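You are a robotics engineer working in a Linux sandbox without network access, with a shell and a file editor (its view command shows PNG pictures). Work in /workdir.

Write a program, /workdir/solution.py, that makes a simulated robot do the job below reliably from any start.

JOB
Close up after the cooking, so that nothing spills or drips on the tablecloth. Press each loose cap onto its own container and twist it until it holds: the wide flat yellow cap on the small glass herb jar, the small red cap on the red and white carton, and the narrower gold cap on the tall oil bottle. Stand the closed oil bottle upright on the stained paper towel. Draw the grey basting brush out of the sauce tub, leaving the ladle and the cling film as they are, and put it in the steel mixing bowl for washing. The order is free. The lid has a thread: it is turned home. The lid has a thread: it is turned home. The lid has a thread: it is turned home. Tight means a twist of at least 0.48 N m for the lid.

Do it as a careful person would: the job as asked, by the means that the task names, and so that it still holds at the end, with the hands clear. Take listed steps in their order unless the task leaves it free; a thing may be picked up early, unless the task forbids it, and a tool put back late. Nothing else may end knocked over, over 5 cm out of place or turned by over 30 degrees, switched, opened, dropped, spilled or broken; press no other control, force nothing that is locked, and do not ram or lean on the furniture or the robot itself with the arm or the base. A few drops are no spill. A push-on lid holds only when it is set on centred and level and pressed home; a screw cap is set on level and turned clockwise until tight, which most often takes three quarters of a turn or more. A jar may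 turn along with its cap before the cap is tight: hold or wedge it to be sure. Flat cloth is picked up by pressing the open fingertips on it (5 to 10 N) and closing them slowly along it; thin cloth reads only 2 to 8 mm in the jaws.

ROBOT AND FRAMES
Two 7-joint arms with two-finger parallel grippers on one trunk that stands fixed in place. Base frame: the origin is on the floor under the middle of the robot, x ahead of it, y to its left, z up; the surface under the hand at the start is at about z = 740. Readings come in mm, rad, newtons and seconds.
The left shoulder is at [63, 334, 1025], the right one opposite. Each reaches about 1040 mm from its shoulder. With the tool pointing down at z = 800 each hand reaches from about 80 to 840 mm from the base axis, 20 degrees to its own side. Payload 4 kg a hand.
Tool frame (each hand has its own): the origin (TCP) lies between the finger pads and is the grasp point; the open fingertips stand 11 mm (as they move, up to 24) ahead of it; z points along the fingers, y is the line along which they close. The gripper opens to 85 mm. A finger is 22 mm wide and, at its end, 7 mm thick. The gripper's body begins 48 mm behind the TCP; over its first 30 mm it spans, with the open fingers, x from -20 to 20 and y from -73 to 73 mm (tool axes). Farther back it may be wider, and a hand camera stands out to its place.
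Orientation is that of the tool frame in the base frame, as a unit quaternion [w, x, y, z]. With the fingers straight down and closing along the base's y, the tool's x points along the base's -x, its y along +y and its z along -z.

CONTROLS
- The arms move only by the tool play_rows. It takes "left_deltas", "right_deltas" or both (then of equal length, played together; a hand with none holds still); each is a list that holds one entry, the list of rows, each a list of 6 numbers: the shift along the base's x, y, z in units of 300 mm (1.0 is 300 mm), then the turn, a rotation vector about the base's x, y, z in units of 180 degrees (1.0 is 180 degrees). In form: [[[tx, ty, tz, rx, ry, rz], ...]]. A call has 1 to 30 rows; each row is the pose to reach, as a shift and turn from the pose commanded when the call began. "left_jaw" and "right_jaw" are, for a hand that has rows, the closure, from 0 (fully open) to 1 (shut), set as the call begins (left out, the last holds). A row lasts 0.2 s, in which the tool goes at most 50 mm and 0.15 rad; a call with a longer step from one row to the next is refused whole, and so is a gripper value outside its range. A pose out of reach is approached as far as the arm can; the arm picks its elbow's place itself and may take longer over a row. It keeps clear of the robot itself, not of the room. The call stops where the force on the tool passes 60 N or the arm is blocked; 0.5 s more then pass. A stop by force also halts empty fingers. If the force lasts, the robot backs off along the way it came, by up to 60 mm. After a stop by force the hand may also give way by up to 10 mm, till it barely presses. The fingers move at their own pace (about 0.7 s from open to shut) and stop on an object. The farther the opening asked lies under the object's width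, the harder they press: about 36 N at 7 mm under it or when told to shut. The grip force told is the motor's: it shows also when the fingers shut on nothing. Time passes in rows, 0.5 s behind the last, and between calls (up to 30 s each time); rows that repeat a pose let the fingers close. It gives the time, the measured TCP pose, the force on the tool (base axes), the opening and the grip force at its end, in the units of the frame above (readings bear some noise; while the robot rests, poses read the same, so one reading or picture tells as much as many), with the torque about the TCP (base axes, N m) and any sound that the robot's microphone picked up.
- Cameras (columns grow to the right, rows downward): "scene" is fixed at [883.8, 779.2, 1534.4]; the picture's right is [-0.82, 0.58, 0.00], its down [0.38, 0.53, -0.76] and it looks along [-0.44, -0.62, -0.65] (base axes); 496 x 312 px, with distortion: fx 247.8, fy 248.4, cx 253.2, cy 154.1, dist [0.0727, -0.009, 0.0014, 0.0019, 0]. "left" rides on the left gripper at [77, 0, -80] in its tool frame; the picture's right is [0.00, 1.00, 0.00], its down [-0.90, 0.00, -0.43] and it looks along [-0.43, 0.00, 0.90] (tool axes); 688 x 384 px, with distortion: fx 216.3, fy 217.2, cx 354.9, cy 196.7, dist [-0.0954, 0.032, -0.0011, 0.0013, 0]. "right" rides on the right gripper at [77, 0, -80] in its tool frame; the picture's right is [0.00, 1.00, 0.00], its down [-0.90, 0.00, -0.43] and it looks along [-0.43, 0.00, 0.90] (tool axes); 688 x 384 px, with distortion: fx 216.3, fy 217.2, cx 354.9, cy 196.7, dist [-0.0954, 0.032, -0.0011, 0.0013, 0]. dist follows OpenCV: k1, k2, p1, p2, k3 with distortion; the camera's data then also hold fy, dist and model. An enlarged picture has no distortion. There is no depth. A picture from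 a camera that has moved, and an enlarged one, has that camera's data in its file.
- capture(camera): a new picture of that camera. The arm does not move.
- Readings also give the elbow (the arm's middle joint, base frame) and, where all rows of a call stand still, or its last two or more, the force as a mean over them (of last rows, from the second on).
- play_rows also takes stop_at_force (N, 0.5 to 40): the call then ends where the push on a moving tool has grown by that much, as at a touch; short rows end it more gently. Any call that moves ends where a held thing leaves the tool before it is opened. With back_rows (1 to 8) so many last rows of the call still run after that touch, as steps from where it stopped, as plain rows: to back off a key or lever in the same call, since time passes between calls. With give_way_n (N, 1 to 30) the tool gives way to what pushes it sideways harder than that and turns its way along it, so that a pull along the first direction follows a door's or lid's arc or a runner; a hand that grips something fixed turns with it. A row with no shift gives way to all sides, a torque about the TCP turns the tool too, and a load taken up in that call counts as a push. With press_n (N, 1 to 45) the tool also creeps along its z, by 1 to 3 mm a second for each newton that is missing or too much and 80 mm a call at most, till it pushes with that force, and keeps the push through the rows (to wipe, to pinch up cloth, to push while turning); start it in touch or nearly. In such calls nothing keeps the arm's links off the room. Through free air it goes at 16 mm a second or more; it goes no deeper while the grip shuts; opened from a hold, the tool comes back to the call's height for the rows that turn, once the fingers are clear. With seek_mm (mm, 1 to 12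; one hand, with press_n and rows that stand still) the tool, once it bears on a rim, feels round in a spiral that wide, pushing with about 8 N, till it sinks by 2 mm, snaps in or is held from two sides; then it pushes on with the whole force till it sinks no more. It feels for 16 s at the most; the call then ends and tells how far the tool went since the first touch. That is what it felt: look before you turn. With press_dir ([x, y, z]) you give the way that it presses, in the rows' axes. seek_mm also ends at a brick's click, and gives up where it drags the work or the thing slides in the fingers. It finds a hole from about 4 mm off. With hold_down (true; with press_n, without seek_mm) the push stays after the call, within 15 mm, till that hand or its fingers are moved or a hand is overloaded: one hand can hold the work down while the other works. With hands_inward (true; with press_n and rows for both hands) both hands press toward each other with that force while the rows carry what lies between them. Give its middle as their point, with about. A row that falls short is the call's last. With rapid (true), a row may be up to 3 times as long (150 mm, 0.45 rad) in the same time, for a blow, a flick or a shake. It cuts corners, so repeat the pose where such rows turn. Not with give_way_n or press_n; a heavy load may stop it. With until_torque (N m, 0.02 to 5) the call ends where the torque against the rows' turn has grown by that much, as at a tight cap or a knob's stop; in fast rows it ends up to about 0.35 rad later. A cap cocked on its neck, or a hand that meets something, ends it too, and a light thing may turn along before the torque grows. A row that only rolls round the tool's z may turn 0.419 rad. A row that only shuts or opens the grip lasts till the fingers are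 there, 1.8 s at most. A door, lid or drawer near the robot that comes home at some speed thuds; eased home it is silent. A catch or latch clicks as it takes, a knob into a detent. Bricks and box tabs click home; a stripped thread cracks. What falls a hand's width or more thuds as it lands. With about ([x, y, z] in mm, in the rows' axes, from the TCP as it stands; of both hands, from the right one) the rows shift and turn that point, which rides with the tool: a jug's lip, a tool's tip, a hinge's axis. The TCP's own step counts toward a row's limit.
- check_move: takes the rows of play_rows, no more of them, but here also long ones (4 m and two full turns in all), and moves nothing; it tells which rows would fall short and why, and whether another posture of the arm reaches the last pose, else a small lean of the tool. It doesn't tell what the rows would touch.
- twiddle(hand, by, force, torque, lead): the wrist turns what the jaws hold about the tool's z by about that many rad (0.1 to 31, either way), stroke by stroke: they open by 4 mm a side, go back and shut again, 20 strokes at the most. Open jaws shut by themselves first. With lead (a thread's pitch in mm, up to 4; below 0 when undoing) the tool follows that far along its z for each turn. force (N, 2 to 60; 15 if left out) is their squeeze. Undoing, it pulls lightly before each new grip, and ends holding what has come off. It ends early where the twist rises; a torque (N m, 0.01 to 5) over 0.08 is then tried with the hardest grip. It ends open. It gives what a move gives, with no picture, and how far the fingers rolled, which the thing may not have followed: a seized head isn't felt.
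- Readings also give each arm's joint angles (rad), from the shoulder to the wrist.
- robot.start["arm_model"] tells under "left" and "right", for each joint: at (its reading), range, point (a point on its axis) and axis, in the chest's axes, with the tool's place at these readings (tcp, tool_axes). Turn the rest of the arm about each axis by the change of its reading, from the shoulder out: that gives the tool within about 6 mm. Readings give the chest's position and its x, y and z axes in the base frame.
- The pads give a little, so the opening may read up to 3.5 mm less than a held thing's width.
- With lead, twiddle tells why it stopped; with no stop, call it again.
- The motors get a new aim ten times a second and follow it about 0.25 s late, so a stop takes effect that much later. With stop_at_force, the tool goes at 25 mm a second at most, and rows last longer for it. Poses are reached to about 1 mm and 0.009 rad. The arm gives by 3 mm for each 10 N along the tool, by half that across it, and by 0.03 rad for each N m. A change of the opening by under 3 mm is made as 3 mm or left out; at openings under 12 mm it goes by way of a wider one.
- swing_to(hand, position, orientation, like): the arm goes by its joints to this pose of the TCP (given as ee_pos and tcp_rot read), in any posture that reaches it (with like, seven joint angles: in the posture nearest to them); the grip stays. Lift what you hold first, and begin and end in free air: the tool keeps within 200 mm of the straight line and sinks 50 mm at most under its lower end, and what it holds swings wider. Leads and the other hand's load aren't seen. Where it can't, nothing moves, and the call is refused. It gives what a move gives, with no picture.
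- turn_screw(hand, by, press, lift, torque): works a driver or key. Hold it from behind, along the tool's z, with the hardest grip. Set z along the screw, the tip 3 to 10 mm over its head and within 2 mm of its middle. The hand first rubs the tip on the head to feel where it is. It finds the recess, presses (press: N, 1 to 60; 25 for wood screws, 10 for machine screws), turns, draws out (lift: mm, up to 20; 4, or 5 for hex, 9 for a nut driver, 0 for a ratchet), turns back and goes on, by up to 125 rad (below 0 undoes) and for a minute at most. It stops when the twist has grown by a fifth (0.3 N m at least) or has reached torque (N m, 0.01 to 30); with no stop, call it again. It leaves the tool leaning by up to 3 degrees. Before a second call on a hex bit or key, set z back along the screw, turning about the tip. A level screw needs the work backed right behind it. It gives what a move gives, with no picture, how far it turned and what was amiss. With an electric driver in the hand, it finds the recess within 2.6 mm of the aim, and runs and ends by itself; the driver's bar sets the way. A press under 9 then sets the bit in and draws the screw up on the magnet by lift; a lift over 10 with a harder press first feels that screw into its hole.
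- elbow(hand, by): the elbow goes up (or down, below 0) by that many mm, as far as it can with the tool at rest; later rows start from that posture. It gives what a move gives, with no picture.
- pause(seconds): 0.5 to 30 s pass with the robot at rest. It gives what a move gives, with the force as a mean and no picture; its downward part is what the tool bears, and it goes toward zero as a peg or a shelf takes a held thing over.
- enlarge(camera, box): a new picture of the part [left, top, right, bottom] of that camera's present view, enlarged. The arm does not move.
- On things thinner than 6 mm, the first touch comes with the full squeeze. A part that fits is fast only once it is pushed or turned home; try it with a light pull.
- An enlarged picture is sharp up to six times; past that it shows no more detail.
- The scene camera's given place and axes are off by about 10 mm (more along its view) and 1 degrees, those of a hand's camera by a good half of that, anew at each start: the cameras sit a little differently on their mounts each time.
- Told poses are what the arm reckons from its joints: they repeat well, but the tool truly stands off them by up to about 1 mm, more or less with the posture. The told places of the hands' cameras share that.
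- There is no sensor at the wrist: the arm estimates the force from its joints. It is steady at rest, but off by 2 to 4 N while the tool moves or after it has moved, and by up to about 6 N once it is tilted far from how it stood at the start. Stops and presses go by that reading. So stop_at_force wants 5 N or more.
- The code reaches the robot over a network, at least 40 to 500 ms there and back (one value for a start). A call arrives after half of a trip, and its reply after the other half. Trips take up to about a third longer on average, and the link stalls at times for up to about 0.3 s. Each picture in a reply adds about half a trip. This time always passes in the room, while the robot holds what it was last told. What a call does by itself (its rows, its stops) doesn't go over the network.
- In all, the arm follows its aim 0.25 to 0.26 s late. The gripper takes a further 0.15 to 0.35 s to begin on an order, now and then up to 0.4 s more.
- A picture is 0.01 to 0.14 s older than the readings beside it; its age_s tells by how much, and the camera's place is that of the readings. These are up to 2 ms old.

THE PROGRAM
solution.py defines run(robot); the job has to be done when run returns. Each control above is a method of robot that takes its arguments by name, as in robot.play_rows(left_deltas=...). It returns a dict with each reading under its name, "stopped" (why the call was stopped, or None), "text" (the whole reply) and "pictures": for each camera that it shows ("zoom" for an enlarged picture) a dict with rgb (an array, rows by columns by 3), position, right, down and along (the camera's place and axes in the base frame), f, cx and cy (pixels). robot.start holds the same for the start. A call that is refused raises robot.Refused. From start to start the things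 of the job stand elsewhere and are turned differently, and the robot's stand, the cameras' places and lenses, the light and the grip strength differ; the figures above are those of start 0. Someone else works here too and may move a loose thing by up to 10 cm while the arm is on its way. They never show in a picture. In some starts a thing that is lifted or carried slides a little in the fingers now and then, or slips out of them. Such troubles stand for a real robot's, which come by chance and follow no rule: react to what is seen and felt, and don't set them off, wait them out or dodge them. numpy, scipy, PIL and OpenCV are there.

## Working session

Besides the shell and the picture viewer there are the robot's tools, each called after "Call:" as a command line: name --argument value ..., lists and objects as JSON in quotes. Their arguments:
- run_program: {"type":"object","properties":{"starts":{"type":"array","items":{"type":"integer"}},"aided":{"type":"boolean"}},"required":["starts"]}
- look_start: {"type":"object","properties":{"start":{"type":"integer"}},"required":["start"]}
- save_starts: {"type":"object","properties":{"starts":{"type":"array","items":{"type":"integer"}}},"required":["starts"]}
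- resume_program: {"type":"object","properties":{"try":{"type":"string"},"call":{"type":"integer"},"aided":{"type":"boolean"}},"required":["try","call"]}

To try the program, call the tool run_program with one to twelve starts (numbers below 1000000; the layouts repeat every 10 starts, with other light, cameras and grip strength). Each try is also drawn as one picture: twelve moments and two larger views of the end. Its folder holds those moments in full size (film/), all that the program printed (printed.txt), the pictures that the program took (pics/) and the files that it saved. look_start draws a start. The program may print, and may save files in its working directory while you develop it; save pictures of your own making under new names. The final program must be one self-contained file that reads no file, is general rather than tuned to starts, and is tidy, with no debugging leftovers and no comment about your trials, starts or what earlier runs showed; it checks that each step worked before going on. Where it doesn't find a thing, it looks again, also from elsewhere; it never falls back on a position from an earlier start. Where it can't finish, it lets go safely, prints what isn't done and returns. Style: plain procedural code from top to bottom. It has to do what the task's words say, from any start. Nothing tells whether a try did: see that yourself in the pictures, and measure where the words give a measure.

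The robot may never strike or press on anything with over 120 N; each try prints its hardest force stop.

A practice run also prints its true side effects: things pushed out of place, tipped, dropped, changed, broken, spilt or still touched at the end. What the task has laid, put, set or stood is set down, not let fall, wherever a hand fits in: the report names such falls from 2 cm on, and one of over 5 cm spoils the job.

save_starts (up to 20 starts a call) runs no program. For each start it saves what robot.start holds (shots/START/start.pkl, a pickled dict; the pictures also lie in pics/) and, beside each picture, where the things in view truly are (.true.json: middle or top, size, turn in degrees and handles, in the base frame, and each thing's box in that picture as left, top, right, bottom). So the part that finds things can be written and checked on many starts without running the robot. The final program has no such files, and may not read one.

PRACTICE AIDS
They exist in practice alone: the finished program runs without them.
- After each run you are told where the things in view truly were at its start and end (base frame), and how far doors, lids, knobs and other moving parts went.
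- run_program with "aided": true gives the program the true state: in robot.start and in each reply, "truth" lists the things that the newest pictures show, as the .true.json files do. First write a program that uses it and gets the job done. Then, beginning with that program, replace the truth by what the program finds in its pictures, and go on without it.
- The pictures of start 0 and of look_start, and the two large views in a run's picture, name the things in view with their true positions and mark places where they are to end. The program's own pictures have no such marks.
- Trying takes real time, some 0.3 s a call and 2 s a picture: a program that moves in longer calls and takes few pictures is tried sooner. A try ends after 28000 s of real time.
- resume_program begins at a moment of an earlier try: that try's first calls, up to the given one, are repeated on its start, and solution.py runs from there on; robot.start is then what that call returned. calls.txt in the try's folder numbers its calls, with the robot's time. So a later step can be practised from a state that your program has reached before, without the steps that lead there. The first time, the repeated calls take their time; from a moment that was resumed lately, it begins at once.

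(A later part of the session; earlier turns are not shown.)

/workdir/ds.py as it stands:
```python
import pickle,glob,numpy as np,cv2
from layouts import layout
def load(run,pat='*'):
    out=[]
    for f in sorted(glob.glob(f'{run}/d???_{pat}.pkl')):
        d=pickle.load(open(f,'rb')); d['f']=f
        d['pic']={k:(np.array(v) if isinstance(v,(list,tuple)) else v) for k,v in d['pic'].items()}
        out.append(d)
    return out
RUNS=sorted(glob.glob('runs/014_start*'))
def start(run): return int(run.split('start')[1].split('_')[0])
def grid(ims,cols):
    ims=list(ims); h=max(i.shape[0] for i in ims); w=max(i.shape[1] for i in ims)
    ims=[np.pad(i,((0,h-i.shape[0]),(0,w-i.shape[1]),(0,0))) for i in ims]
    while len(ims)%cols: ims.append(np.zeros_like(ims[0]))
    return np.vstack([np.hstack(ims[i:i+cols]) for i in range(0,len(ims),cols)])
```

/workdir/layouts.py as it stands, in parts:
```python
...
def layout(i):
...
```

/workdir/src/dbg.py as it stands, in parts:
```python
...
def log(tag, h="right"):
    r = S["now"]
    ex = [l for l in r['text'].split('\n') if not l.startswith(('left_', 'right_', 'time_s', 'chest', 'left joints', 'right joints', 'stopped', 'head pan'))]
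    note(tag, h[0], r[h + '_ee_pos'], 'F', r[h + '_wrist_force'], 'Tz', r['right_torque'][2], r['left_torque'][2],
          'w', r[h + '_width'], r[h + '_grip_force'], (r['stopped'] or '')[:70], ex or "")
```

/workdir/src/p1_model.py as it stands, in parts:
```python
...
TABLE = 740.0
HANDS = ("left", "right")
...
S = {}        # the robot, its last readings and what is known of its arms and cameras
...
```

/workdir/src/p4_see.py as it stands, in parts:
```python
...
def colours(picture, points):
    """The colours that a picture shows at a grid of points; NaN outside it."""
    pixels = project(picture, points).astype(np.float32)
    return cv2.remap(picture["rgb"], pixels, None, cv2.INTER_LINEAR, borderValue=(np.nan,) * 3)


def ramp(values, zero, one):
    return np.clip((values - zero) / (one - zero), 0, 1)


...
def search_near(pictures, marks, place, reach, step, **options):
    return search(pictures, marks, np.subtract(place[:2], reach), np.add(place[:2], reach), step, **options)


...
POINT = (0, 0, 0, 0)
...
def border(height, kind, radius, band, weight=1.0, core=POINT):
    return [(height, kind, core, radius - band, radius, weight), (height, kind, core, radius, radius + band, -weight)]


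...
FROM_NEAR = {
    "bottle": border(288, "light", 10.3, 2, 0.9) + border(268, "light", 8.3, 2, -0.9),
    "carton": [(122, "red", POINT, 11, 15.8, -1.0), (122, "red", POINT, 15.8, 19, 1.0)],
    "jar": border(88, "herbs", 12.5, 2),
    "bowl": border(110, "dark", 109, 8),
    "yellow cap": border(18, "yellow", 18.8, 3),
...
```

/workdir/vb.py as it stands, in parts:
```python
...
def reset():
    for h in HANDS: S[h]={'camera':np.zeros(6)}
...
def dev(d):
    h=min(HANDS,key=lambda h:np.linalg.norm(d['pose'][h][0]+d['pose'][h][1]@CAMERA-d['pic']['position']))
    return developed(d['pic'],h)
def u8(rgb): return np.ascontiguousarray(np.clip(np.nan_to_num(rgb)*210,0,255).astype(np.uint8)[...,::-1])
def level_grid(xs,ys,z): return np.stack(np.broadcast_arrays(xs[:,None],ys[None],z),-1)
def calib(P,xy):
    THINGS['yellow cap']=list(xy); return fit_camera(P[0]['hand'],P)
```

```bash
cd /workdir && grep -vE " go |  off |find (bottle|carton|jar|bowl|yellow|gold|red)|twist" runs/016_start40/notes.txt | cut -c1-150; cat vb.py; cat show.py
```

```text
36.7 #5 towel 220.0 [351. 223.   0.] 0.46
42.6 #6 examine bottle [ 334.5 -286.9    0. ] [0.56, 0.11]
44.6 #7 examine bottle [ 333.7 -287.7    0. ] [0.68, 0.11]
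48.3 #8 examine carton [ 414.9 -213.3    0. ] [0.89, 0.27]
51.3 #9 examine jar [ 239.6 -147.8    0. ] [0.64, 0.16]
53.3 #10 examine jar [ 239.5 -147.     0. ] [0.69, 0.13]
61.5 #11 examine bowl [ 319.7 -491.4    0. ] [0.31]
63.4 #12 examine bowl [ 302.5 -486.2    0. ] [0.32]
65.4 #13 examine bowl [ 317.8 -491.4    0. ] [0.31]
75.4 #14 examine yellow cap [325.2  21.2   0. ] [0.51]
77.5 #15 examine yellow cap [325.2  22.    0. ] [0.51]
81.3 #16 examine gold cap [ 326.2 -200.4    0. ] [0.51]
84.3 #17 examine red cap [325.9 -80.7   0. ] [0.65]
110.0 #23 examine bowl [ 319.2 -496.2    0. ] [0.31]
112.0 #24 examine bowl [ 319.4 -497.4    0. ] [0.31]
114.0 #25 examine bowl [ 320.2 -494.     0. ] [0.31]
152.5 #31 examine bowl [ 318.9 -496.2    0. ] [0.31]
154.4 #32 examine bowl [ 321.3 -496.2    0. ] [0.32]
156.4 #33 examine bowl [ 318.5 -495.8    0. ] [0.31]
166.9 #34 examine yellow cap [326.2  17.8   0. ] [0.5]
208.1 #38 calibrated left [-6.295e+00 -1.061e+00 -4.011e+00 -0.000e+00  1.000e-03  1.000e-03] 0.17
208.1 #38 TROUBLE the right hand has no place to look at [326.  18. 758.] from
234.3 #43 towel 220.0 [352. 227.   0.] 0.45
242.2 #44 examine bowl [ 319.  -495.7    0. ] [0.31]
244.2 #45 examine bowl [ 321.5 -495.2    0. ] [0.32]
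246.1 #46 examine bowl [ 318.3 -493.9    0. ] [0.31]
276.8 #52 examine bowl [ 319.7 -495.     0. ] [0.31]
278.7 #53 examine bowl [ 319.  -497.1    0. ] [0.31]
280.7 #54 examine bowl [ 302.9 -491.7    0. ] [0.31]
319.0 #60 examine bowl [ 319.1 -496.1    0. ] [0.31]
320.9 #61 examine bowl [ 320.8 -495.8    0. ] [0.32]
322.9 #62 examine bowl [ 318.2 -495.6    0. ] [0.31]
333.4 #63 examine yellow cap [326.4  17.6   0. ] [0.51]
355.3 #67 calibrated right [-3.9850e+00  6.6890e+00 -1.9056e+01  7.0000e-03  2.0000e-03  1.0000e-03] 0.18
358.9 #68 examine bottle [ 337.7 -285.1    0. ] [0.58, 0.12]
361.7 #69 examine carton [ 419.5 -214.4    0. ] [0.7, 0.3]
364.8 #70 examine jar [ 244.3 -148.6    0. ] [0.74, 0.01]
367.6 #71 examine yellow cap [330.   20.6   0. ] [0.89]
370.4 #72 examine gold cap [ 330.4 -199.2    0. ] [0.94]
372.7 #73 examine red cap [330.2 -79.3   0. ] [0.92]
372.7 #73 STEP the brush is not in the bowl
372.7 #73 TROUBLE the bowl is not to be seen
397.5 #78 towel 214.0 [350. 238.   0.] 0.44
400.4 #79 examine bowl [ 314.8 -489.4    0. ] [0.81]
400.4 #79 STEP the brush is not in the bowl
402.4 #80 examine bowl [ 314.7 -489.4    0. ] [0.81]
402.4 #80 in bowl 0.0
402.4 #80 find brush [589.1 452.6   6. ] 105 0.55
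410.9 #82 brush [590.68 454.63   6.11] 106.5 0.73
423.6 #82 took brush l [590.6, 454.9, 863.3] F [0.0, 0.0, -0.6] Tz 0.01 0.14 w 29.5 42.4  
426.8 #82 lifted brush l [591.2, 454.4, 993.7] F [-0.4, -0.2, -1.4] Tz -0.01 0.16 w 29.5 42.5  
426.8 #82 lay [329.72165089 227.58020322 752.        ] -2.4
436.0 #82 lowered l [329.7, 227.2, 774.7] F [-0.2, -0.7, 0.4] Tz 0.01 0.16 w 27.6 42.4 stopped in row 10 (left hand): the force on the tool changed by
458.6 #84 brush [332.31 230.    -2.4 ] 16.5 0.75
473.1 #84 took brush r [328.1, 226.1, 772.7] F [0.0, -0.1, -0.2] Tz 0.07 -0.07 w 28.4 42.8  
476.6 #84 lifted brush r [327.7, 225.9, 902.4] F [0.1, 0.2, -1.0] Tz -0.06 -0.05 w 28.0 43.0  
481.2 #84 TROUBLE right hand: stopped in row 19 (right hand): the held thing left the tool; the commanded pose is now the measured one
509.0 #89 towel 214.0 [351. 238.   0.] 0.46
509.0 #89 STEP the brush is not in the bowl
512.0 #90 examine bowl [ 315.  -489.1    0. ] [0.81]
512.0 #90 in bowl 0.0
512.0 #90 find brush [396.  -54.9   1.6] 15 0.54
523.7 #92 brush [395.09 -53.96   1.64] 16.5 0.66
539.2 #92 took brush r [394.9, -47.8, 772.1] F [0.4, 1.6, 0.6] Tz 0.13 0.25 w 27.6 42.7  
542.5 #92 lifted brush r [395.0, -49.2, 902.8] F [-1.5, -0.2, -1.3] Tz 0.05 0.26 w 27.6 42.7  
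551.0 #93 examine bowl [ 314.8 -490.3    0. ] [0.68]
551.0 #93 lay [ 314.77563938 -512.31764648  802.        ] -1.5707963267948966
563.7 #93 lowered r [315.3, -506.5, 817.2] F [-0.9, 0.4, 1.9] Tz 0.07 0.03 w 27.2 42.6 stopped in row 12 (right hand): the force on the tool changed b
569.4 #94 examine bowl [ 313.3 -489.5    0. ] [0.72]
569.4 #94 in bowl 1.0
595.8 #99 towel 214.0 [351. 238.   0.] 0.44
595.8 #99 STEP the jar is not closed
600.0 #100 examine yellow cap [329.8  20.7   0. ] [0.88]
612.7 #100 took yellow cap r [330.0, 20.8, 766.6] F [-0.4, 0.5, -0.4] Tz 0.08 -0.02 w 38.8 42.9  
622.7 #101 examine jar [ 244.  -148.4    0. ] [0.73, 0.04]
622.7 #102 in hand yellow cap [1.36 0.94]
622.7 #102 hold jar az-105 dip17 up z47 w43 st1.6 used 0.1 yaw -1.20
626.0 #103 in hand yellow cap [1.34 0.89]
634.9 #103 touch 11.3 r [244.1, -148.6, 854.9] F [-0.5, 0.0, 0.6] Tz 0.13 0.08 w 38.8 42.4 stopped in row 11 (right hand): the force on the tool chang
634.9 #104 in hand yellow cap [1.26 0.89]
662.0 #104 took jar l [246.3, -141.9, 787.3] F [2.0, -0.5, -3.8] Tz 0.04 -0.24 w 42.4 42.2  
663.6 #104 press 11.4 r [243.9, -148.4, 854.8] F [-0.8, -1.3, 6.3] Tz 0.01 -0.08 w 38.8 42.7  
674.1 #104 took yellow cap r [244.0, -148.3, 854.0] F [-0.9, 1.3, 0.2] Tz -0.06 -0.23 w 38.8 42.7  
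686.7 #104 took yellow cap r [244.3, -148.6, 854.5] F [-0.6, 0.2, 3.1] Tz 0.03 -0.12 w 38.8 42.7  
704.1 #105 examine jar [ 244.2 -148.     0. ] [0.0, 0.92]
742.5 #110 towel 216.0 [351. 238.   0.] 0.43
742.5 #110 STEP the carton is not closed
754.3 #111 examine red cap [330.3 -79.1   0. ] [0.92]
766.4 #111 took red cap r [330.6, -79.0, 766.6] F [-0.4, 0.8, 0.7] Tz 0.13 0.06 w 27.2 42.5  
774.1 #112 examine carton [ 419.3 -214.7    0. ] [0.68, 0.3]
774.1 #113 in hand red cap [1.13 0.75]
774.1 #113 hold carton az-88 dip29 dn z70 w75 st1.6 used 0.3 yaw -1.06
777.5 #114 in hand red cap [1.05 0.78]
785.3 #114 touch -0.2 r [419.6, -214.8, 899.5] F [-0.9, -0.2, 0.3] Tz 0.05 0.07 w 27.2 42.6 stopped in row 5 (right hand): the force on the tool chang
785.3 #115 in hand red cap [1.33 0.79]
806.5 #115 took carton l [419.3, -214.3, 810.3] F [1.7, 0.5, -1.7] Tz 0.03 -0.05 w 73.6 16.5  
808.1 #115 press 4.4 r [418.6, -214.3, 894.9] F [-1.8, -0.8, 10.4] Tz 0.07 0.02 w 27.2 42.8  
817.9 #115 took red cap r [419.0, -214.3, 893.9] F [-0.6, -0.2, -1.7] Tz -0.09 0.0 w 27.2 43.0  
831.0 #115 took red cap r [419.0, -214.7, 893.9] F [0.1, -0.4, -0.4] Tz 0.02 0.07 w 27.2 43.1  
843.7 #115 took red cap r [418.9, -214.8, 894.1] F [0.4, -0.1, 0.3] Tz -0.07 0.04 w 26.7 43.0  
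858.8 #116 examine carton [ 418.8 -214.1    0. ] [0.17, 1.0]
900.0 #121 towel 216.0 [350. 237.   0.] 0.43
900.0 #121 STEP the bottle is not closed
900.0 #121 room ('bottle', [np.float64(257.73106065530953), np.float64(-325.1165203412296), np.float64(0.1499999999999999)])
906.6 #122 examine bottle [ 337.2 -284.2    0. ] [0.47, 0.12]
919.6 #122 took bottle r [337.5, -283.8, 1008.3] F [-1.4, 0.1, -0.3] Tz 0.11 -0.03 w 27.2 42.9  
920.7 #122 lifted bottle 10 r [336.9, -284.0, 1016.2] F [-0.5, -0.6, -7.2] Tz -0.13 -0.03 w 27.2 43.6  
922.5 #122 carried bottle r [257.1, -324.5, 1020.3] F [-0.2, 0.8, -7.8] Tz -0.01 -0.08 w 27.2 42.5  
924.6 #122 lowered r [257.5, -325.3, 1008.0] F [-1.7, 0.6, -5.9] Tz 0.07 -0.13 w 27.2 42.6 stopped in row 6 (right hand): the force on the tool change
929.7 #123 examine bottle [ 259.4 -324.1    0. ] [0.29, 0.06]
929.7 #123 TROUBLE the bottle is no longer where it was
956.4 #128 towel 216.0 [350. 238.   0.] 0.43
956.4 #128 STEP the bottle is not closed
956.4 #128 room ('carton', [np.float64(438.8117218090346), np.float64(-194.07242404944665), np.float64(1.3962634015954638)])
960.7 #129 examine carton [ 419.3 -213.8    0. ] [0.16, 0.99]
970.6 #129 took carton r [419.0, -213.8, 853.7] F [0.3, 0.8, -0.5] Tz 0.08 -0.02 w 46.1 20.9  
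971.7 #129 lifted carton 10 r [420.4, -212.8, 865.0] F [-0.5, 0.2, -4.9] Tz -0.12 0.0 w 46.1 20.6  
974.9 #129 carried carton r [438.5, -194.0, 863.0] F [-0.1, 0.4, -5.8] Tz 0.02 -0.01 w 46.1 20.8  
976.9 #129 lowered r [438.2, -193.2, 853.8] F [-0.2, 1.0, -2.3] Tz 0.14 -0.03 w 46.1 20.5 stopped in row 6 (right hand): the force on the tool changed
982.1 #130 examine carton [ 438.1 -193.1    0. ] [0.16, 1.0]
991.0 #131 examine gold cap [ 330.5 -199.5    0. ] [0.93]
1003.8 #131 took gold cap r [330.9, -199.4, 767.2] F [0.1, -0.6, -0.4] Tz 0.09 0.02 w 32.1 42.9  
1016.8 #132 examine bottle [ 257.6 -325.4    0. ] [0.45, 0.0]
1016.8 #133 in hand gold cap [0.   0.74]
1016.8 #133 TROUBLE the gold cap has slipped in the fingers
1046.3 #138 towel 232.0 [350. 238.   0.] 0.43
1054.7 #138 lowered r [330.6, -199.8, 763.5] F [-0.2, 0.3, 1.6] Tz 0.14 0.01 w 32.1 42.7 stopped in row 11 (right hand): the force on the tool changed
1067.9 #138 STEP the bottle is not closed
1077.8 #139 examine gold cap [ 330.9 -198.9    0. ] [0.94]
1090.7 #139 took gold cap r [331.1, -198.9, 766.9] F [-0.4, 0.7, 0.8] Tz 0.08 -0.05 w 32.1 42.9  
1103.8 #140 examine bottle [ 257.5 -325.5    0. ] [0.45, 0.0]
1103.8 #141 in hand gold cap [0.86 0.74]
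1103.8 #141 hold bottle az-81 dip17 up z177 w62 st2.4 used 0.0 yaw -1.93
1108.4 #142 in hand gold cap [0.68 0.75]
1117.4 #142 touch 13.1 r [257.8, -325.6, 1041.8] F [-0.6, 1.1, 0.0] Tz 0.16 -0.04 w 32.1 43.1 stopped in row 11 (right hand): the force on the tool ch
1117.4 #143 in hand gold cap [0.65 0.74]
1140.2 #143 took bottle l [256.8, -322.3, 917.1] F [-0.5, 1.4, -3.8] Tz 0.1 -0.27 w 61.6 42.7  
1141.8 #143 press 13.2 r [257.9, -325.3, 1041.7] F [-1.9, 0.4, 9.9] Tz 0.1 -0.26 w 32.1 42.8  
1154.7 #143 took gold cap r [257.5, -325.1, 1040.8] F [-0.4, 0.4, -0.9] Tz 0.04 -0.24 w 32.3 42.8  
1173.8 #143 took gold cap r [257.5, -325.2, 1040.9] F [-0.8, 1.0, 0.0] Tz 0.03 -0.14 w 32.3 42.6  
1186.1 #144 examine bottle [ 257.2 -324.9    0. ] [0.22, 0.93]
1191.0 #144 lifted bottle 10 l [256.5, -322.1, 926.1] F [2.1, 1.6, -11.3] Tz -0.05 -0.3 w 61.6 41.8  
1198.6 #144 carried bottle l [350.9, 240.9, 929.7] F [3.9, -0.8, -9.2] Tz -0.04 -0.49 w 61.6 42.6  
1200.2 #144 lowered l [350.7, 240.3, 926.3] F [3.1, 0.6, -5.9] Tz -0.04 -0.35 w 61.6 42.2 stopped in row 4 (left hand): the force on the tool changed 
1218.8 #145 examine bottle [352.9 242.7   0. ] [0.22, 0.92]
1245.5 #150 towel 216.0 [351. 234.   0.] 0.27
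1245.5 #150 STEP the carton is not back in its place
1249.7 #151 examine carton [ 438.1 -193.2    0. ] [0.16, 0.99]
1262.8 #151 took carton r [437.9, -193.0, 853.9] F [-1.5, -0.5, -0.2] Tz 0.14 0.0 w 46.3 21.3  
1262.8 #151 TROUBLE no way to carry the carton
1291.8 #156 towel 216.0 [351. 234.   0.] 0.27
1291.8 #156 STEP the carton is not back in its place
1295.9 #157 examine carton [ 438.1 -193.3    0. ] [0.16, 1.0]
1307.5 #157 took carton r [438.2, -193.6, 853.9] F [-2.0, -0.5, 1.2] Tz 0.11 -0.03 w 46.1 20.9  
1308.6 #157 lifted carton 10 r [438.1, -192.8, 862.9] F [-0.5, 0.2, -5.0] Tz -0.07 -0.02 w 46.1 20.6  
1311.8 #157 carried carton r [419.4, -214.4, 865.3] F [0.0, -0.1, -4.7] Tz -0.03 -0.03 w 46.1 20.4  
1314.0 #157 lowered r [419.8, -214.1, 853.8] F [-0.6, 0.9, -2.3] Tz 0.1 -0.06 w 46.1 20.1 stopped in row 7 (right hand): the force on the tool changed
1319.2 #158 examine carton [ 420.3 -213.9    0. ] [0.16, 1.0]
1342.5 #163 towel 216.0 [351. 234.   0.] 0.27
import sys,os
for f in ('p1_model','p2_plan','p3_move','p4_see'): exec(open(f'src/{f}.py').read())
import ds,pickle,glob,time
from layouts import layout,SH
def reset():
    for h in HANDS: S[h]={'camera':np.zeros(6)}
reset()
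def dev(d):
    h=min(HANDS,key=lambda h:np.linalg.norm(d['pose'][h][0]+d['pose'][h][1]@CAMERA-d['pic']['position']))
    return developed(d['pic'],h)
def u8(rgb): return np.ascontiguousarray(np.clip(np.nan_to_num(rgb)*210,0,255).astype(np.uint8)[...,::-1])
def level_grid(xs,ys,z): return np.stack(np.broadcast_arrays(xs[:,None],ys[None],z),-1)
def calib(P,xy):
    THINGS['yellow cap']=list(xy); return fit_camera(P[0]['hand'],P)
import sys,pickle,glob,cv2,numpy as np
out,cols,w=sys.argv[1],int(sys.argv[2]),int(sys.argv[3])
ims=[]
for f in sys.argv[4:]:
    d=pickle.load(open(f,'rb')); im=np.ascontiguousarray(np.asarray(d['pic']['rgb'])[...,::-1]).astype(np.uint8)
    im=cv2.resize(im,(w,int(im.shape[0]*w/im.shape[1])),interpolation=cv2.INTER_AREA)
    cv2.putText(im,f.split('/')[-1][:-4],(4,14),0,.45,(0,255,255),1); ims.append(im)
h=max(i.shape[0] for i in ims)
ims=[np.pad(i,((0,h-i.shape[0]),(0,0),(0,0))) for i in ims]
while len(ims)%cols: ims.append(np.zeros_like(ims[0]))
cv2.imwrite(out,np.vstack([np.hstack(ims[i:i+cols]) for i in range(0,len(ims),cols)]))
```

```bash
cd /workdir && R=runs/016_start40; python3 show.py /tmp/a.png 3 520 $R/d068_zoom.pkl $R/d122_zoom.pkl $R/d123_zoom.pkl $R/d132_zoom.pkl $R/d133_zoom.pkl $R/d141_zoom.pkl; cat t3.py; cat ds.py; ls runs
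```

```text
from vb import *
def fine_brush(P,neck,yaw):
    pl,z,s=search_near(P,BRUSH,neck,24,2,yaws=yaw+np.radians(np.arange(-20,21,5)),rises=neck[2]-TABLE+np.arange(-24,25,6))
    return search_near(P,BRUSH,pl,4,.8,yaws=pl[2]+np.radians(np.arange(-4,5,2)),rises=z+np.arange(-6,7,1.5))
for r in ds.RUNS:
    reset(); [dev(d) for d in ds.load(r,'survey*')]
    T=layout(ds.start(r)%10); out=[]
    out.append('%.2f %.2f'%tuple(calib([dev(d) for d in ds.load(r,'calib'+h)],T['yellow cap'][:2]) for h in HANDS))
    D=ds.load(r,'brushzleft'); t=D[0]['truth']['brush']; yaw=np.radians(t['yaw']); neck=np.array(t['centre'])-48*heading(yaw)
    t0=time.time()
    pl,z,s=fine_brush([dev(d) for d in D],neck+[9,-7,0],yaw+.1)
    out.append(f"brush {(pl[:2]-neck[:2]).round(1)} {np.degrees(wrapped(pl[2]-yaw)):.0f} {z} {s:.2f} t{time.time()-t0:.1f}")
    t0=time.time()
    for n in CAP_OF:
        p=dev(ds.load(r,n)[0]); a=search_near([p],FROM_NEAR[n],T[n],45,.4); b=search_near([p],CAPPED[n],T[n],45,.4)
        o=f"{n[:3]} {np.hypot(*np.subtract(a[0],T[n])[:2]):.1f} {a[2]:.2f}/{b[2]:.2f}"
        if n in OUTLINES:
            per=np.pi if n=='carton' else np.pi/2
            c=search_near([p],OUTLINES[n],a[0],1,1,yaws=np.arange(0,per,.03)); o+=f" y{np.degrees(wrapped(c[0][2]-T[n][2],per)):.0f} {c[2]:.2f}"
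        out.append(o)
    p=dev(ds.load(r,'bowl')[0]); a=search_near([p],FROM_NEAR['bowl'],T['bowl'],45,1.5); out.append(f"bowl {np.subtract(a[0],T['bowl'])[:2].round()} {a[2]:.2f}")
    out.append("%.2f"%search_near([p],spot(40,'slate',11,32,42),T['bowl'],70,2)[2])
    out.append("gold %.2f red %.2f"%tuple(search_near([dev(ds.load(r,n.replace(' ',''))[0])],FROM_NEAR[n],T[n],45,.4)[2] for n in ('gold cap','red cap')))
    out.append("g-as-y %.2f"%search_near([dev(ds.load(r,'goldcap')[0])],FROM_NEAR['yellow cap'],T['gold cap'],45,.4)[2])
    out.append("y-as-g %.2f"%search_near([dev(ds.load(r,'calibright')[1])],FROM_NEAR['gold cap'],T['yellow cap'],45,.4)[2])
    print(ds.start(r),'|'.join(out),round(time.time()-t0,1))
for r in ('runs/013_start0','runs/013_start8','runs/013_start14'):
    reset(); [dev(d) for d in ds.load(r,'survey*')[:2]]; T=layout(ds.start(r)%10); out=['%.2f'%calib([dev(d) for d in ds.load(r,'calib')],T['yellow cap'][:2])]
    D=ds.load(r,'brushzright'); t=D[0]['truth']['brush']; yaw=np.radians(t['yaw']); neck=np.array(t['centre'])-48*heading(yaw)
    pl,z,s=fine_brush([dev(d) for d in D],neck+[9,-7,0],yaw+.1)
    out.append(f"brush {(pl[:2]-neck[:2]).round(1)} {np.degrees(wrapped(pl[2]-yaw)):.0f} {z} {s:.2f}")
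    p=dev(ds.load(r,'inbowl')[0]); out.append("inbowl %.2f"%search_near([p],spot(40,'slate',11,32,42),T['bowl'],70,2)[2]+" bowl %.2f"%search_near([p],FROM_NEAR['bowl'],T['bowl'],45,1.5)[2])
    for n in CAP_OF:
      for d in ds.load(r,n):
        p=dev(d); t=d['truth'][n]; c=t['centre']; a=search_near([p],FROM_NEAR[n],c,45,.4); b=search_near([p],CAPPED[n],c,45,.4)
        o=f"{n[:3]} {np.hypot(*np.subtract(max(a,b,key=lambda v:v[2])[0],c)[:2]):.1f} {a[2]:.2f}/{b[2]:.2f}"
        if n in OUTLINES:
            per=np.pi if n=='carton' else np.pi/2
            cc=search_near([p],OUTLINES[n],max(a,b,key=lambda v:v[2])[0],1,1,yaws=np.arange(0,per,.03)); o+=f" y{np.degrees(wrapped(cc[0][2]-np.radians(t['yaw']),per)):.0f} {cc[2]:.2f}"
        out.append(o)
    print('|'.join(out))
import pickle,glob,numpy as np,cv2
from layouts import layout
def load(run,pat='*'):
    out=[]
    for f in sorted(glob.glob(f'{run}/d???_{pat}.pkl')):
        d=pickle.load(open(f,'rb')); d['f']=f
        d['pic']={k:(np.array(v) if isinstance(v,(list,tuple)) else v) for k,v in d['pic'].items()}
        out.append(d)
    return out
RUNS=sorted(glob.glob('runs/014_start*'))
def start(run): return int(run.split('start')[1].split('_')[0])
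def grid(ims,cols):
    ims=list(ims); h=max(i.shape[0] for i in ims); w=max(i.shape[1] for i in ims)
    ims=[np.pad(i,((0,h-i.shape[0]),(0,w-i.shape[1]),(0,0))) for i in ims]
    while len(ims)%cols: ims.append(np.zeros_like(ims[0]))
    return np.vstack([np.hstack(ims[i:i+cols]) for i in range(0,len(ims),cols)])
002_start0
003_start0
004_start0
005_start0
006_start0
007_start0
008_start0
009_start0
010_start0
011_start7
012_start7
013_start0
013_start14
013_start8
014_start20
014_start21
014_start22
014_start23
014_start24
014_start25
014_start26
014_start27
014_start28
014_start29
014_start31
014_start33
015_start40
015_start42
016_start40
016_start42
```

View /tmp/a.png

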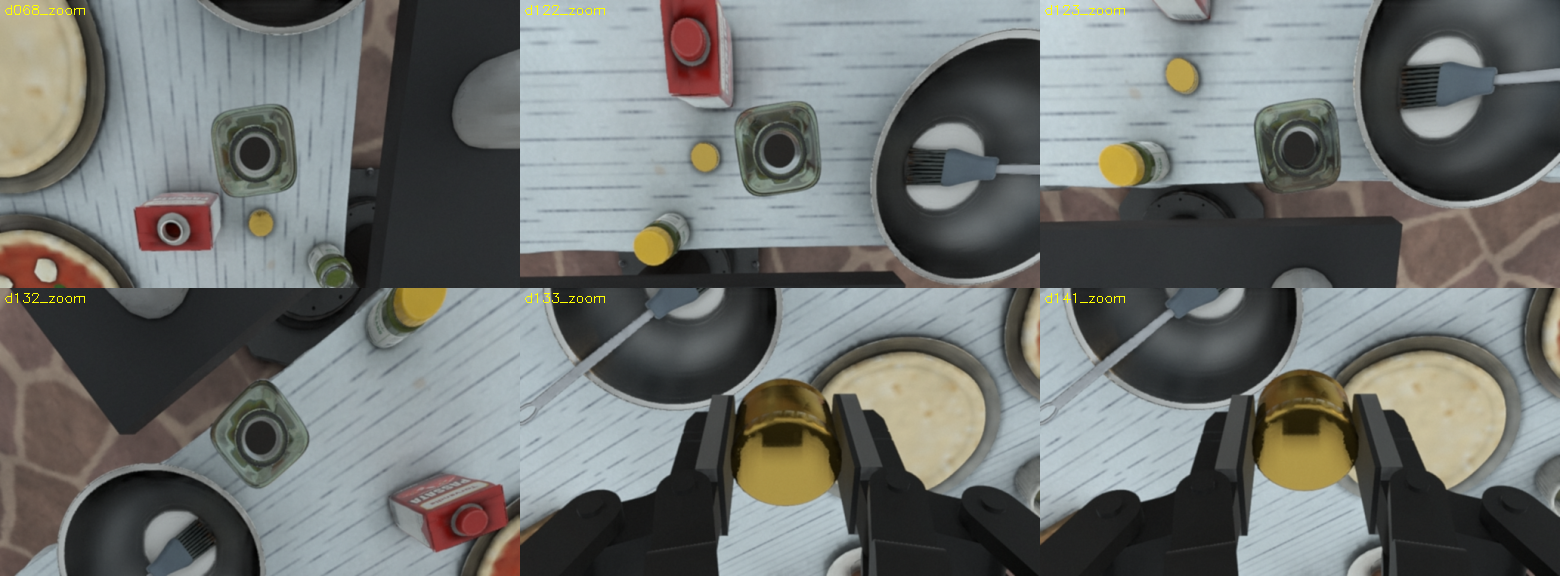

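```bash
cd /workdir && export OMP_NUM_THREADS=1 && cat > t5.py <<'E'
from vb import *
def cases():
    out=[]
    for r in ds.RUNS:
        reset(); [dev(d) for d in ds.load(r,'survey*')]
        T=layout(ds.start(r)%10)
        for h in HANDS: calib([dev(d) for d in ds.load(r,'calib'+h)],T['yellow cap'][:2])
        d=ds.load(r,'bottle')[0]; p=dev(d)
        out.append((r[-2:],p,{h:dict(S[h]) for h in HANDS},T['bottle']))
    for r,ns,c in (('runs/016_start40',(68,122),(337.6,-285)),('runs/016_start40',(123,132,140),(257.5,-325.3))):
        for n in ns:
            d=[x for x in ds.load(r,'zoom') if f'd{n:03d}' in x['f']][0]
            for h in HANDS: S[h]={'camera':d['cam'][h][0],'cast':d['cam'][h][1]}
            out.append((f'40-{n}',dev(d),{h:dict(S[h]) for h in HANDS},c))
    return out
if __name__=='__main__':
    C=cases(); pickle.dump(C,open('/tmp/bottles.pkl','wb'))
    ims=[]
    for tag,p,s,c in C:
        S.update(s)
        g=np.arange(-26,26,.2)
        im=u8(colours(p,level_grid(c[0]+g,c[1]+g,TABLE+288.0))*1.3)
        for r_ in (8.3,10.3,13.5): 
            for a in np.arange(0,6.28,.39): cv2.circle(im,(int(130+5*r_*np.cos(a)),int(130+5*r_*np.sin(a))),0,(0,0,255),1)
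        cv2.putText(im,tag,(4,14),0,.45,(0,255,255),1); ims.append(im)
    cv2.imwrite('/tmp/a.png',ds.grid(ims,6))
E
python3 t5.py
```

```text
(no output)
```

View /tmp/a.png

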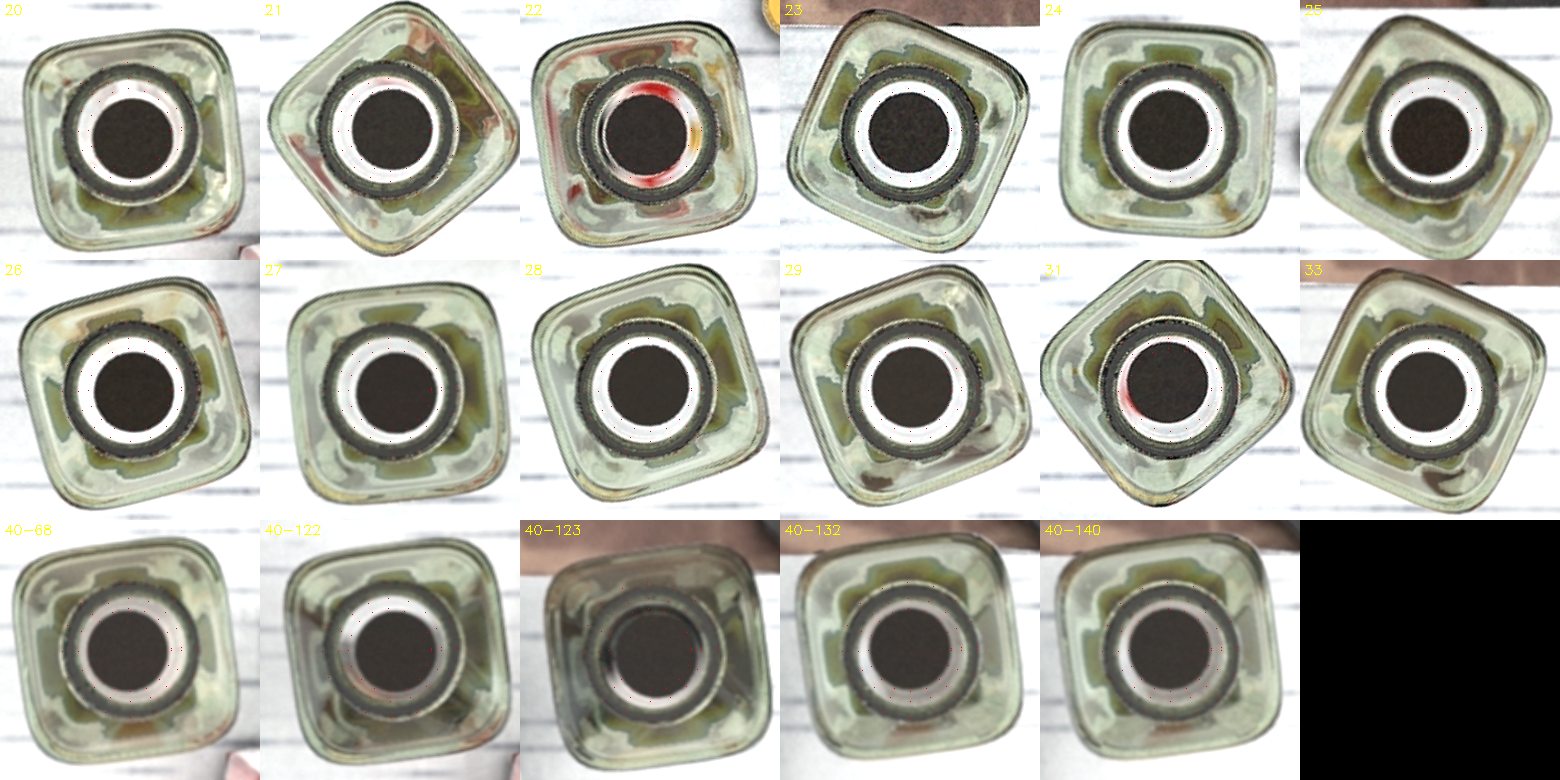

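```bash
cd /workdir && export OMP_NUM_THREADS=1 && cat > t6.py <<'E'
from vb import *
C=pickle.load(open('/tmp/bottles.pkl','rb'))
old=likeness
def likeness(rgb,kind):
    logs = np.log(rgb + 0.05)
    red, yellow, light = logs[..., 0] - logs[..., 1], logs[..., 1] - logs[..., 2], rgb.mean(-1)
    if kind=='bore': return ramp(light,0.36,0.22)*ramp(red,-0.03,0.02)*ramp(yellow,0.25,0.12)
    if kind=='bore2': return ramp(light,0.36,0.22)
    if kind=='lg': return np.log(light+0.05)/1.5
    return old(rgb,kind)
M={'old':FROM_NEAR['bottle'],'bore':border(268,'bore',8.3,2),'bore2':border(268,'bore2',8.3,2),
 'lg':border(288, "lg", 10.3, 2, 0.9) + border(268, "lg", 8.3, 2, -0.9),
 'mix':border(268,'bore',8.3,2,.6)+border(288, "light", 10.3, 2, 0.7)+[(268,'bore',POINT,-1,6,0.0)]}
for tag,p,s,c in C:
    S.update(s)
    g=np.arange(-3,3,.2)
    col=colours(p,level_grid(c[0]+g,c[1]+g,TABLE+288.0)).mean((0,1)); lg=np.log(col+.05)
    o=f"{tag:7s} {col.round(2)} r{lg[0]-lg[1]:.2f} y{lg[1]-lg[2]:.2f}"
    for k,m in M.items():
        a=search_near([p],m,c,45,.4); o+=f" |{k} {np.hypot(a[0][0]-c[0],a[0][1]-c[1]):.1f} {a[2]:.2f}"
    print(o)
E
python3 t6.py
```

```text
20      [0.2  0.18 0.16] r0.08 y0.09 |old 1.2 0.90 |bore 1.2 0.67 |bore2 1.2 0.67 |lg 4.3 0.37 |mix 1.2 0.70
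21      [0.21 0.2  0.18] r0.06 y0.07 |old 0.2 0.86 |bore 0.2 0.74 |bore2 0.2 0.74 |lg 3.5 0.40 |mix 0.2 0.72
22      [0.2  0.18 0.17] r0.07 y0.05 |old 0.9 0.59 |bore 1.2 0.67 |bore2 1.2 0.67 |lg 5.0 0.42 |mix 1.1 0.59
23      [0.19 0.18 0.16] r0.07 y0.05 |old 0.6 0.92 |bore 0.8 0.69 |bore2 0.8 0.69 |lg 3.4 0.39 |mix 0.7 0.75
24      [0.18 0.16 0.15] r0.07 y0.09 |old 0.3 0.90 |bore 0.3 0.68 |bore2 0.3 0.68 |lg 3.5 0.41 |mix 0.3 0.70
25      [0.17 0.15 0.12] r0.12 y0.14 |old 0.7 0.88 |bore 0.8 0.41 |bore2 0.8 0.41 |lg 3.9 0.47 |mix 0.7 0.52
26      [0.18 0.16 0.14] r0.09 y0.11 |old 0.5 1.07 |bore 0.6 0.63 |bore2 0.6 0.63 |lg 3.9 0.44 |mix 0.5 0.74
27      [0.2  0.18 0.16] r0.09 y0.06 |old 0.8 0.78 |bore 0.8 0.73 |bore2 0.8 0.73 |lg 4.3 0.41 |mix 0.7 0.68
28      [0.21 0.19 0.17] r0.08 y0.08 |old 0.9 0.86 |bore 0.9 0.71 |bore2 0.9 0.71 |lg 3.4 0.43 |mix 0.9 0.72
29      [0.22 0.2  0.18] r0.08 y0.08 |old 0.5 0.84 |bore 0.6 0.71 |bore2 0.6 0.71 |lg 3.4 0.40 |mix 0.6 0.71
31      [0.2  0.18 0.17] r0.06 y0.05 |old 1.0 0.76 |bore 1.0 0.73 |bore2 1.0 0.73 |lg 4.2 0.42 |mix 1.0 0.69
33      [0.2  0.19 0.17] r0.08 y0.08 |old 0.8 0.95 |bore 0.8 0.75 |bore2 0.8 0.75 |lg 4.0 0.41 |mix 0.7 0.79
40-68   [0.23 0.21 0.19] r0.08 y0.06 |old 0.2 0.58 |bore 0.2 0.67 |bore2 0.2 0.67 |lg 3.6 0.38 |mix 0.2 0.57
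40-122  [0.22 0.2  0.18] r0.08 y0.06 |old 0.9 0.47 |bore 0.9 0.44 |bore2 0.9 0.44 |lg 4.2 0.34 |mix 0.9 0.40
40-123  [0.23 0.21 0.2 ] r0.07 y0.05 |old 2.2 0.29 |bore 2.2 0.35 |bore2 2.2 0.35 |lg 5.3 0.37 |mix 2.3 0.28
40-132  [0.22 0.2  0.19] r0.07 y0.05 |old 0.2 0.45 |bore 0.4 0.48 |bore2 0.4 0.48 |lg 4.1 0.38 |mix 0.2 0.41
40-140  [0.22 0.21 0.19] r0.06 y0.05 |old 0.2 0.45 |bore 0.4 0.49 |bore2 0.4 0.49 |lg 4.0 0.39 |mix 0.3 0.41
```

```bash
cd /workdir && export OMP_NUM_THREADS=1 && cat > t6.py <<'E'
from vb import *
C=pickle.load(open('/tmp/bottles.pkl','rb'))
old=likeness
def likeness(rgb,kind):
    logs = np.log(rgb + 0.05)
    red, yellow, light = logs[..., 0] - logs[..., 1], logs[..., 1] - logs[..., 2], rgb.mean(-1)
    if kind=='bore': return ramp(light,0.38,0.24)*ramp(red,0.0,0.04)*ramp(red,.22,.15)*ramp(yellow,0.26,0.18)
    return old(rgb,kind)
M={'old':FROM_NEAR['bottle'],'bore':border(268,'bore',8.3,2),'bore3':border(268,'bore',8.3,3),
 'disc':[(268,'bore',POINT,-1,8.3,1),(268,'bore',POINT,8.3,14,-1)],
 'mix':border(268,'bore',8.3,3,.8)+border(288, "light", 10.3, 2, 0.5)+border(268, "light", 8.3, 2, -0.3)}
def test(tag,p,c):
    o=f"{tag:9s}"
    for k,m in M.items():
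        a=search_near([p],m,c,45,.4); o+=f" |{k} {np.hypot(a[0][0]-c[0],a[0][1]-c[1]):4.1f} {a[2]:.2f}"
    print(o)
for tag,p,s,c in C:
    S.update(s); test(tag,p,c)
r='runs/016_start40'
for n in (144,145,130,105,101,112,131,100):
    d=[x for x in ds.load(r,'zoom') if f'd{n:03d}' in x['f']][0]
    for h in HANDS: S[h]={'camera':d['cam'][h][0],'cast':d['cam'][h][1]}
    p=dev(d); test(str(n),p,p['position'][:2])
E
python3 t6.py
```

```text
20        |old  1.2 0.90 |bore  1.2 0.67 |bore3  0.8 0.74 |disc  1.5 0.49 |mix  1.0 0.97
21        |old  0.2 0.86 |bore  0.2 0.74 |bore3  0.5 0.81 |disc  0.2 0.58 |mix  0.4 1.00
22        |old  0.9 0.59 |bore  1.2 0.67 |bore3  1.2 0.74 |disc  1.4 0.52 |mix  1.1 0.84
23        |old  0.6 0.92 |bore  0.8 0.69 |bore3  0.8 0.78 |disc  0.7 0.50 |mix  0.7 1.03
24        |old  0.3 0.90 |bore  0.3 0.68 |bore3  0.5 0.77 |disc  0.2 0.47 |mix  0.4 0.99
25        |old  0.7 0.88 |bore  0.8 0.41 |bore3  0.7 0.39 |disc 39.6 0.47 |mix  0.7 0.67
26        |old  0.5 1.07 |bore  0.6 0.63 |bore3  0.3 0.67 |disc  0.5 0.35 |mix  0.4 1.00
27        |old  0.8 0.78 |bore  0.8 0.73 |bore3  0.5 0.79 |disc  1.0 0.53 |mix  0.6 0.95
28        |old  0.9 0.86 |bore  0.9 0.71 |bore3  0.9 0.80 |disc  0.9 0.54 |mix  0.9 0.99
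29        |old  0.5 0.84 |bore  0.6 0.71 |bore3  0.7 0.80 |disc  0.7 0.51 |mix  0.6 0.99
31        |old  1.0 0.76 |bore  1.0 0.73 |bore3  0.6 0.78 |disc  1.4 0.54 |mix  0.7 0.93
33        |old  0.8 0.95 |bore  0.8 0.75 |bore3  0.7 0.84 |disc  0.8 0.54 |mix  0.7 1.08
40-68     |old  0.2 0.58 |bore  0.2 0.67 |bore3  0.2 0.75 |disc  0.4 0.49 |mix  0.2 0.84
40-122    |old  0.9 0.47 |bore  0.9 0.44 |bore3  0.6 0.51 |disc  1.6 0.37 |mix  0.8 0.60
40-123    |old  2.2 0.29 |bore  2.2 0.35 |bore3 20.4 0.32 |disc 15.8 0.35 |mix  2.1 0.37
40-132    |old  0.2 0.45 |bore  0.4 0.48 |bore3  0.6 0.53 |disc  0.4 0.36 |mix  0.4 0.60
40-140    |old  0.2 0.45 |bore  0.4 0.49 |bore3  0.6 0.55 |disc  0.2 0.37 |mix  0.4 0.61
144       |old 45.3 0.22 |bore 50.2 0.35 |bore3 50.6 0.41 |disc 51.5 0.51 |mix 50.3 0.36
145       |old 56.0 0.22 |bore 18.6 0.17 |bore3 19.1 0.18 |disc 20.0 0.25 |mix 19.7 0.17
130       |old 35.9 0.35 |bore 43.1 0.24 |bore3 42.8 0.27 |disc 42.1 0.24 |mix 35.8 0.24
105       |old  6.9 0.32 |bore 30.8 0.32 |bore3 31.1 0.38 |disc 31.1 0.50 |mix 22.4 0.29
101       |old  5.4 0.32 |bore 29.8 0.38 |bore3 29.9 0.47 |disc 29.9 0.60 |mix 29.6 0.38
112       |old 32.3 0.33 |bore 34.5 0.24 |bore3 34.2 0.29 |disc 43.1 0.35 |mix 35.3 0.24
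131       |old 25.1 0.01 |bore 61.4 0.00 |bore3 61.4 0.00 |disc 61.4 0.00 |mix 22.2 0.01
100       |old 23.0 0.02 |bore 61.4 0.00 |bore3 61.4 0.00 |disc 61.4 0.00 |mix 23.0 0.01
```

```bash
cd /workdir && export OMP_NUM_THREADS=1 && python3 - <<'E'
s=open('t6.py').read()
a=s.index("M={"); b=s.index("def test")
s=s[:a]+'''mix=border(268,'bore',8.3,3,.8)+border(288, "light", 10.3, 2, 0.5)+border(268, "light", 8.3, 2, -0.3)
M={'mix':mix,'m2':mix+[(195,'glass',POINT,20,29,.4),(195,'glass',POINT,-1,9,-.4)],'m3':border(268,'bore',8.3,3,.6)+border(288, "light", 10.3, 2, 0.5)+[(195,'glass',POINT,20,29,.4),(195,'glass',POINT,-1,9,-.4)],
'g':[(195,'glass',POINT,20,29,1),(195,'glass',POINT,-1,9,-1)],'g2':[(195,'glass',POINT,20,29,1),(195,'glass',POINT,44,50,-1)]}
'''+s[b:]
open('t6.py','w').write(s)
E
python3 t6.py
```

```text
20        |mix  1.0 0.97 |m2  1.0 1.18 |m3  1.0 0.86 |g  3.8 0.62 |g2  2.1 0.83
21        |mix  0.4 1.00 |m2  0.4 1.17 |m3  0.4 0.85 |g  4.5 0.48 |g2  3.3 0.70
22        |mix  1.1 0.84 |m2  1.1 1.05 |m3  1.1 0.79 |g  5.9 0.61 |g2  5.6 0.67
23        |mix  0.7 1.03 |m2  0.7 1.22 |m3  0.7 0.90 |g  1.7 0.51 |g2  1.3 0.80
24        |mix  0.4 0.99 |m2  0.4 1.16 |m3  0.4 0.84 |g  6.3 0.45 |g2  2.2 0.81
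25        |mix  0.7 0.67 |m2  0.7 0.91 |m3  0.6 0.66 |g  1.3 0.61 |g2  2.7 0.84
26        |mix  0.4 1.00 |m2  0.4 1.16 |m3  0.3 0.83 |g  5.4 0.49 |g2  2.5 0.74
27        |mix  0.6 0.95 |m2  0.6 1.30 |m3  0.5 0.99 |g  1.2 0.87 |g2  2.1 0.88
28        |mix  0.9 0.99 |m2  0.9 1.26 |m3  0.9 0.95 |g  3.8 0.71 |g2  3.6 0.81
29        |mix  0.6 0.99 |m2  0.6 1.26 |m3  0.6 0.95 |g  3.4 0.72 |g2  2.9 0.82
31        |mix  0.7 0.93 |m2  0.7 1.17 |m3  0.7 0.87 |g  2.0 0.61 |g2  1.8 0.78
33        |mix  0.7 1.08 |m2  0.7 1.36 |m3  0.7 1.02 |g  2.6 0.72 |g2  1.4 0.84
40-68     |mix  0.2 0.84 |m2  0.1 1.18 |m3  0.1 0.92 |g  1.4 0.87 |g2  1.8 0.86
40-122    |mix  0.8 0.60 |m2  0.8 0.96 |m3  0.8 0.76 |g  1.5 0.90 |g2  2.0 0.88
40-123    |mix  2.1 0.37 |m2  2.0 0.69 |m3  2.0 0.56 |g  0.3 0.85 |g2  0.8 0.86
40-132    |mix  0.4 0.60 |m2  0.4 0.94 |m3  0.4 0.74 |g  2.3 0.86 |g2  2.2 0.88
40-140    |mix  0.4 0.61 |m2  0.4 0.95 |m3  0.4 0.75 |g  1.6 0.86 |g2  1.9 0.87
144       |mix 50.3 0.36 |m2 50.2 0.41 |m3  6.5 0.31 |g  2.4 0.62 |g2  2.0 0.58
145       |mix 19.7 0.17 |m2  5.6 0.25 |m3  5.1 0.23 |g  6.1 0.49 |g2  6.1 0.49
130       |mix 35.8 0.24 |m2 35.9 0.26 |m3 36.0 0.23 |g 46.8 0.19 |g2 47.4 0.14
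105       |mix 22.4 0.29 |m2 31.3 0.27 |m3 31.3 0.22 |g 41.2 0.16 |g2 50.9 0.17
101       |mix 29.6 0.38 |m2 29.6 0.43 |m3 29.8 0.33 |g 23.1 0.15 |g2 23.9 0.14
112       |mix 35.3 0.24 |m2 32.6 0.25 |m3 33.0 0.20 |g 25.8 0.13 |g2 63.0 0.27
131       |mix 22.2 0.01 |m2 21.2 0.02 |m3 18.4 0.02 |g 23.1 0.04 |g2 23.1 0.04
100       |mix 23.0 0.01 |m2 23.3 0.01 |m3 27.1 0.01 |g 22.7 0.02 |g2 22.7 0.02
```

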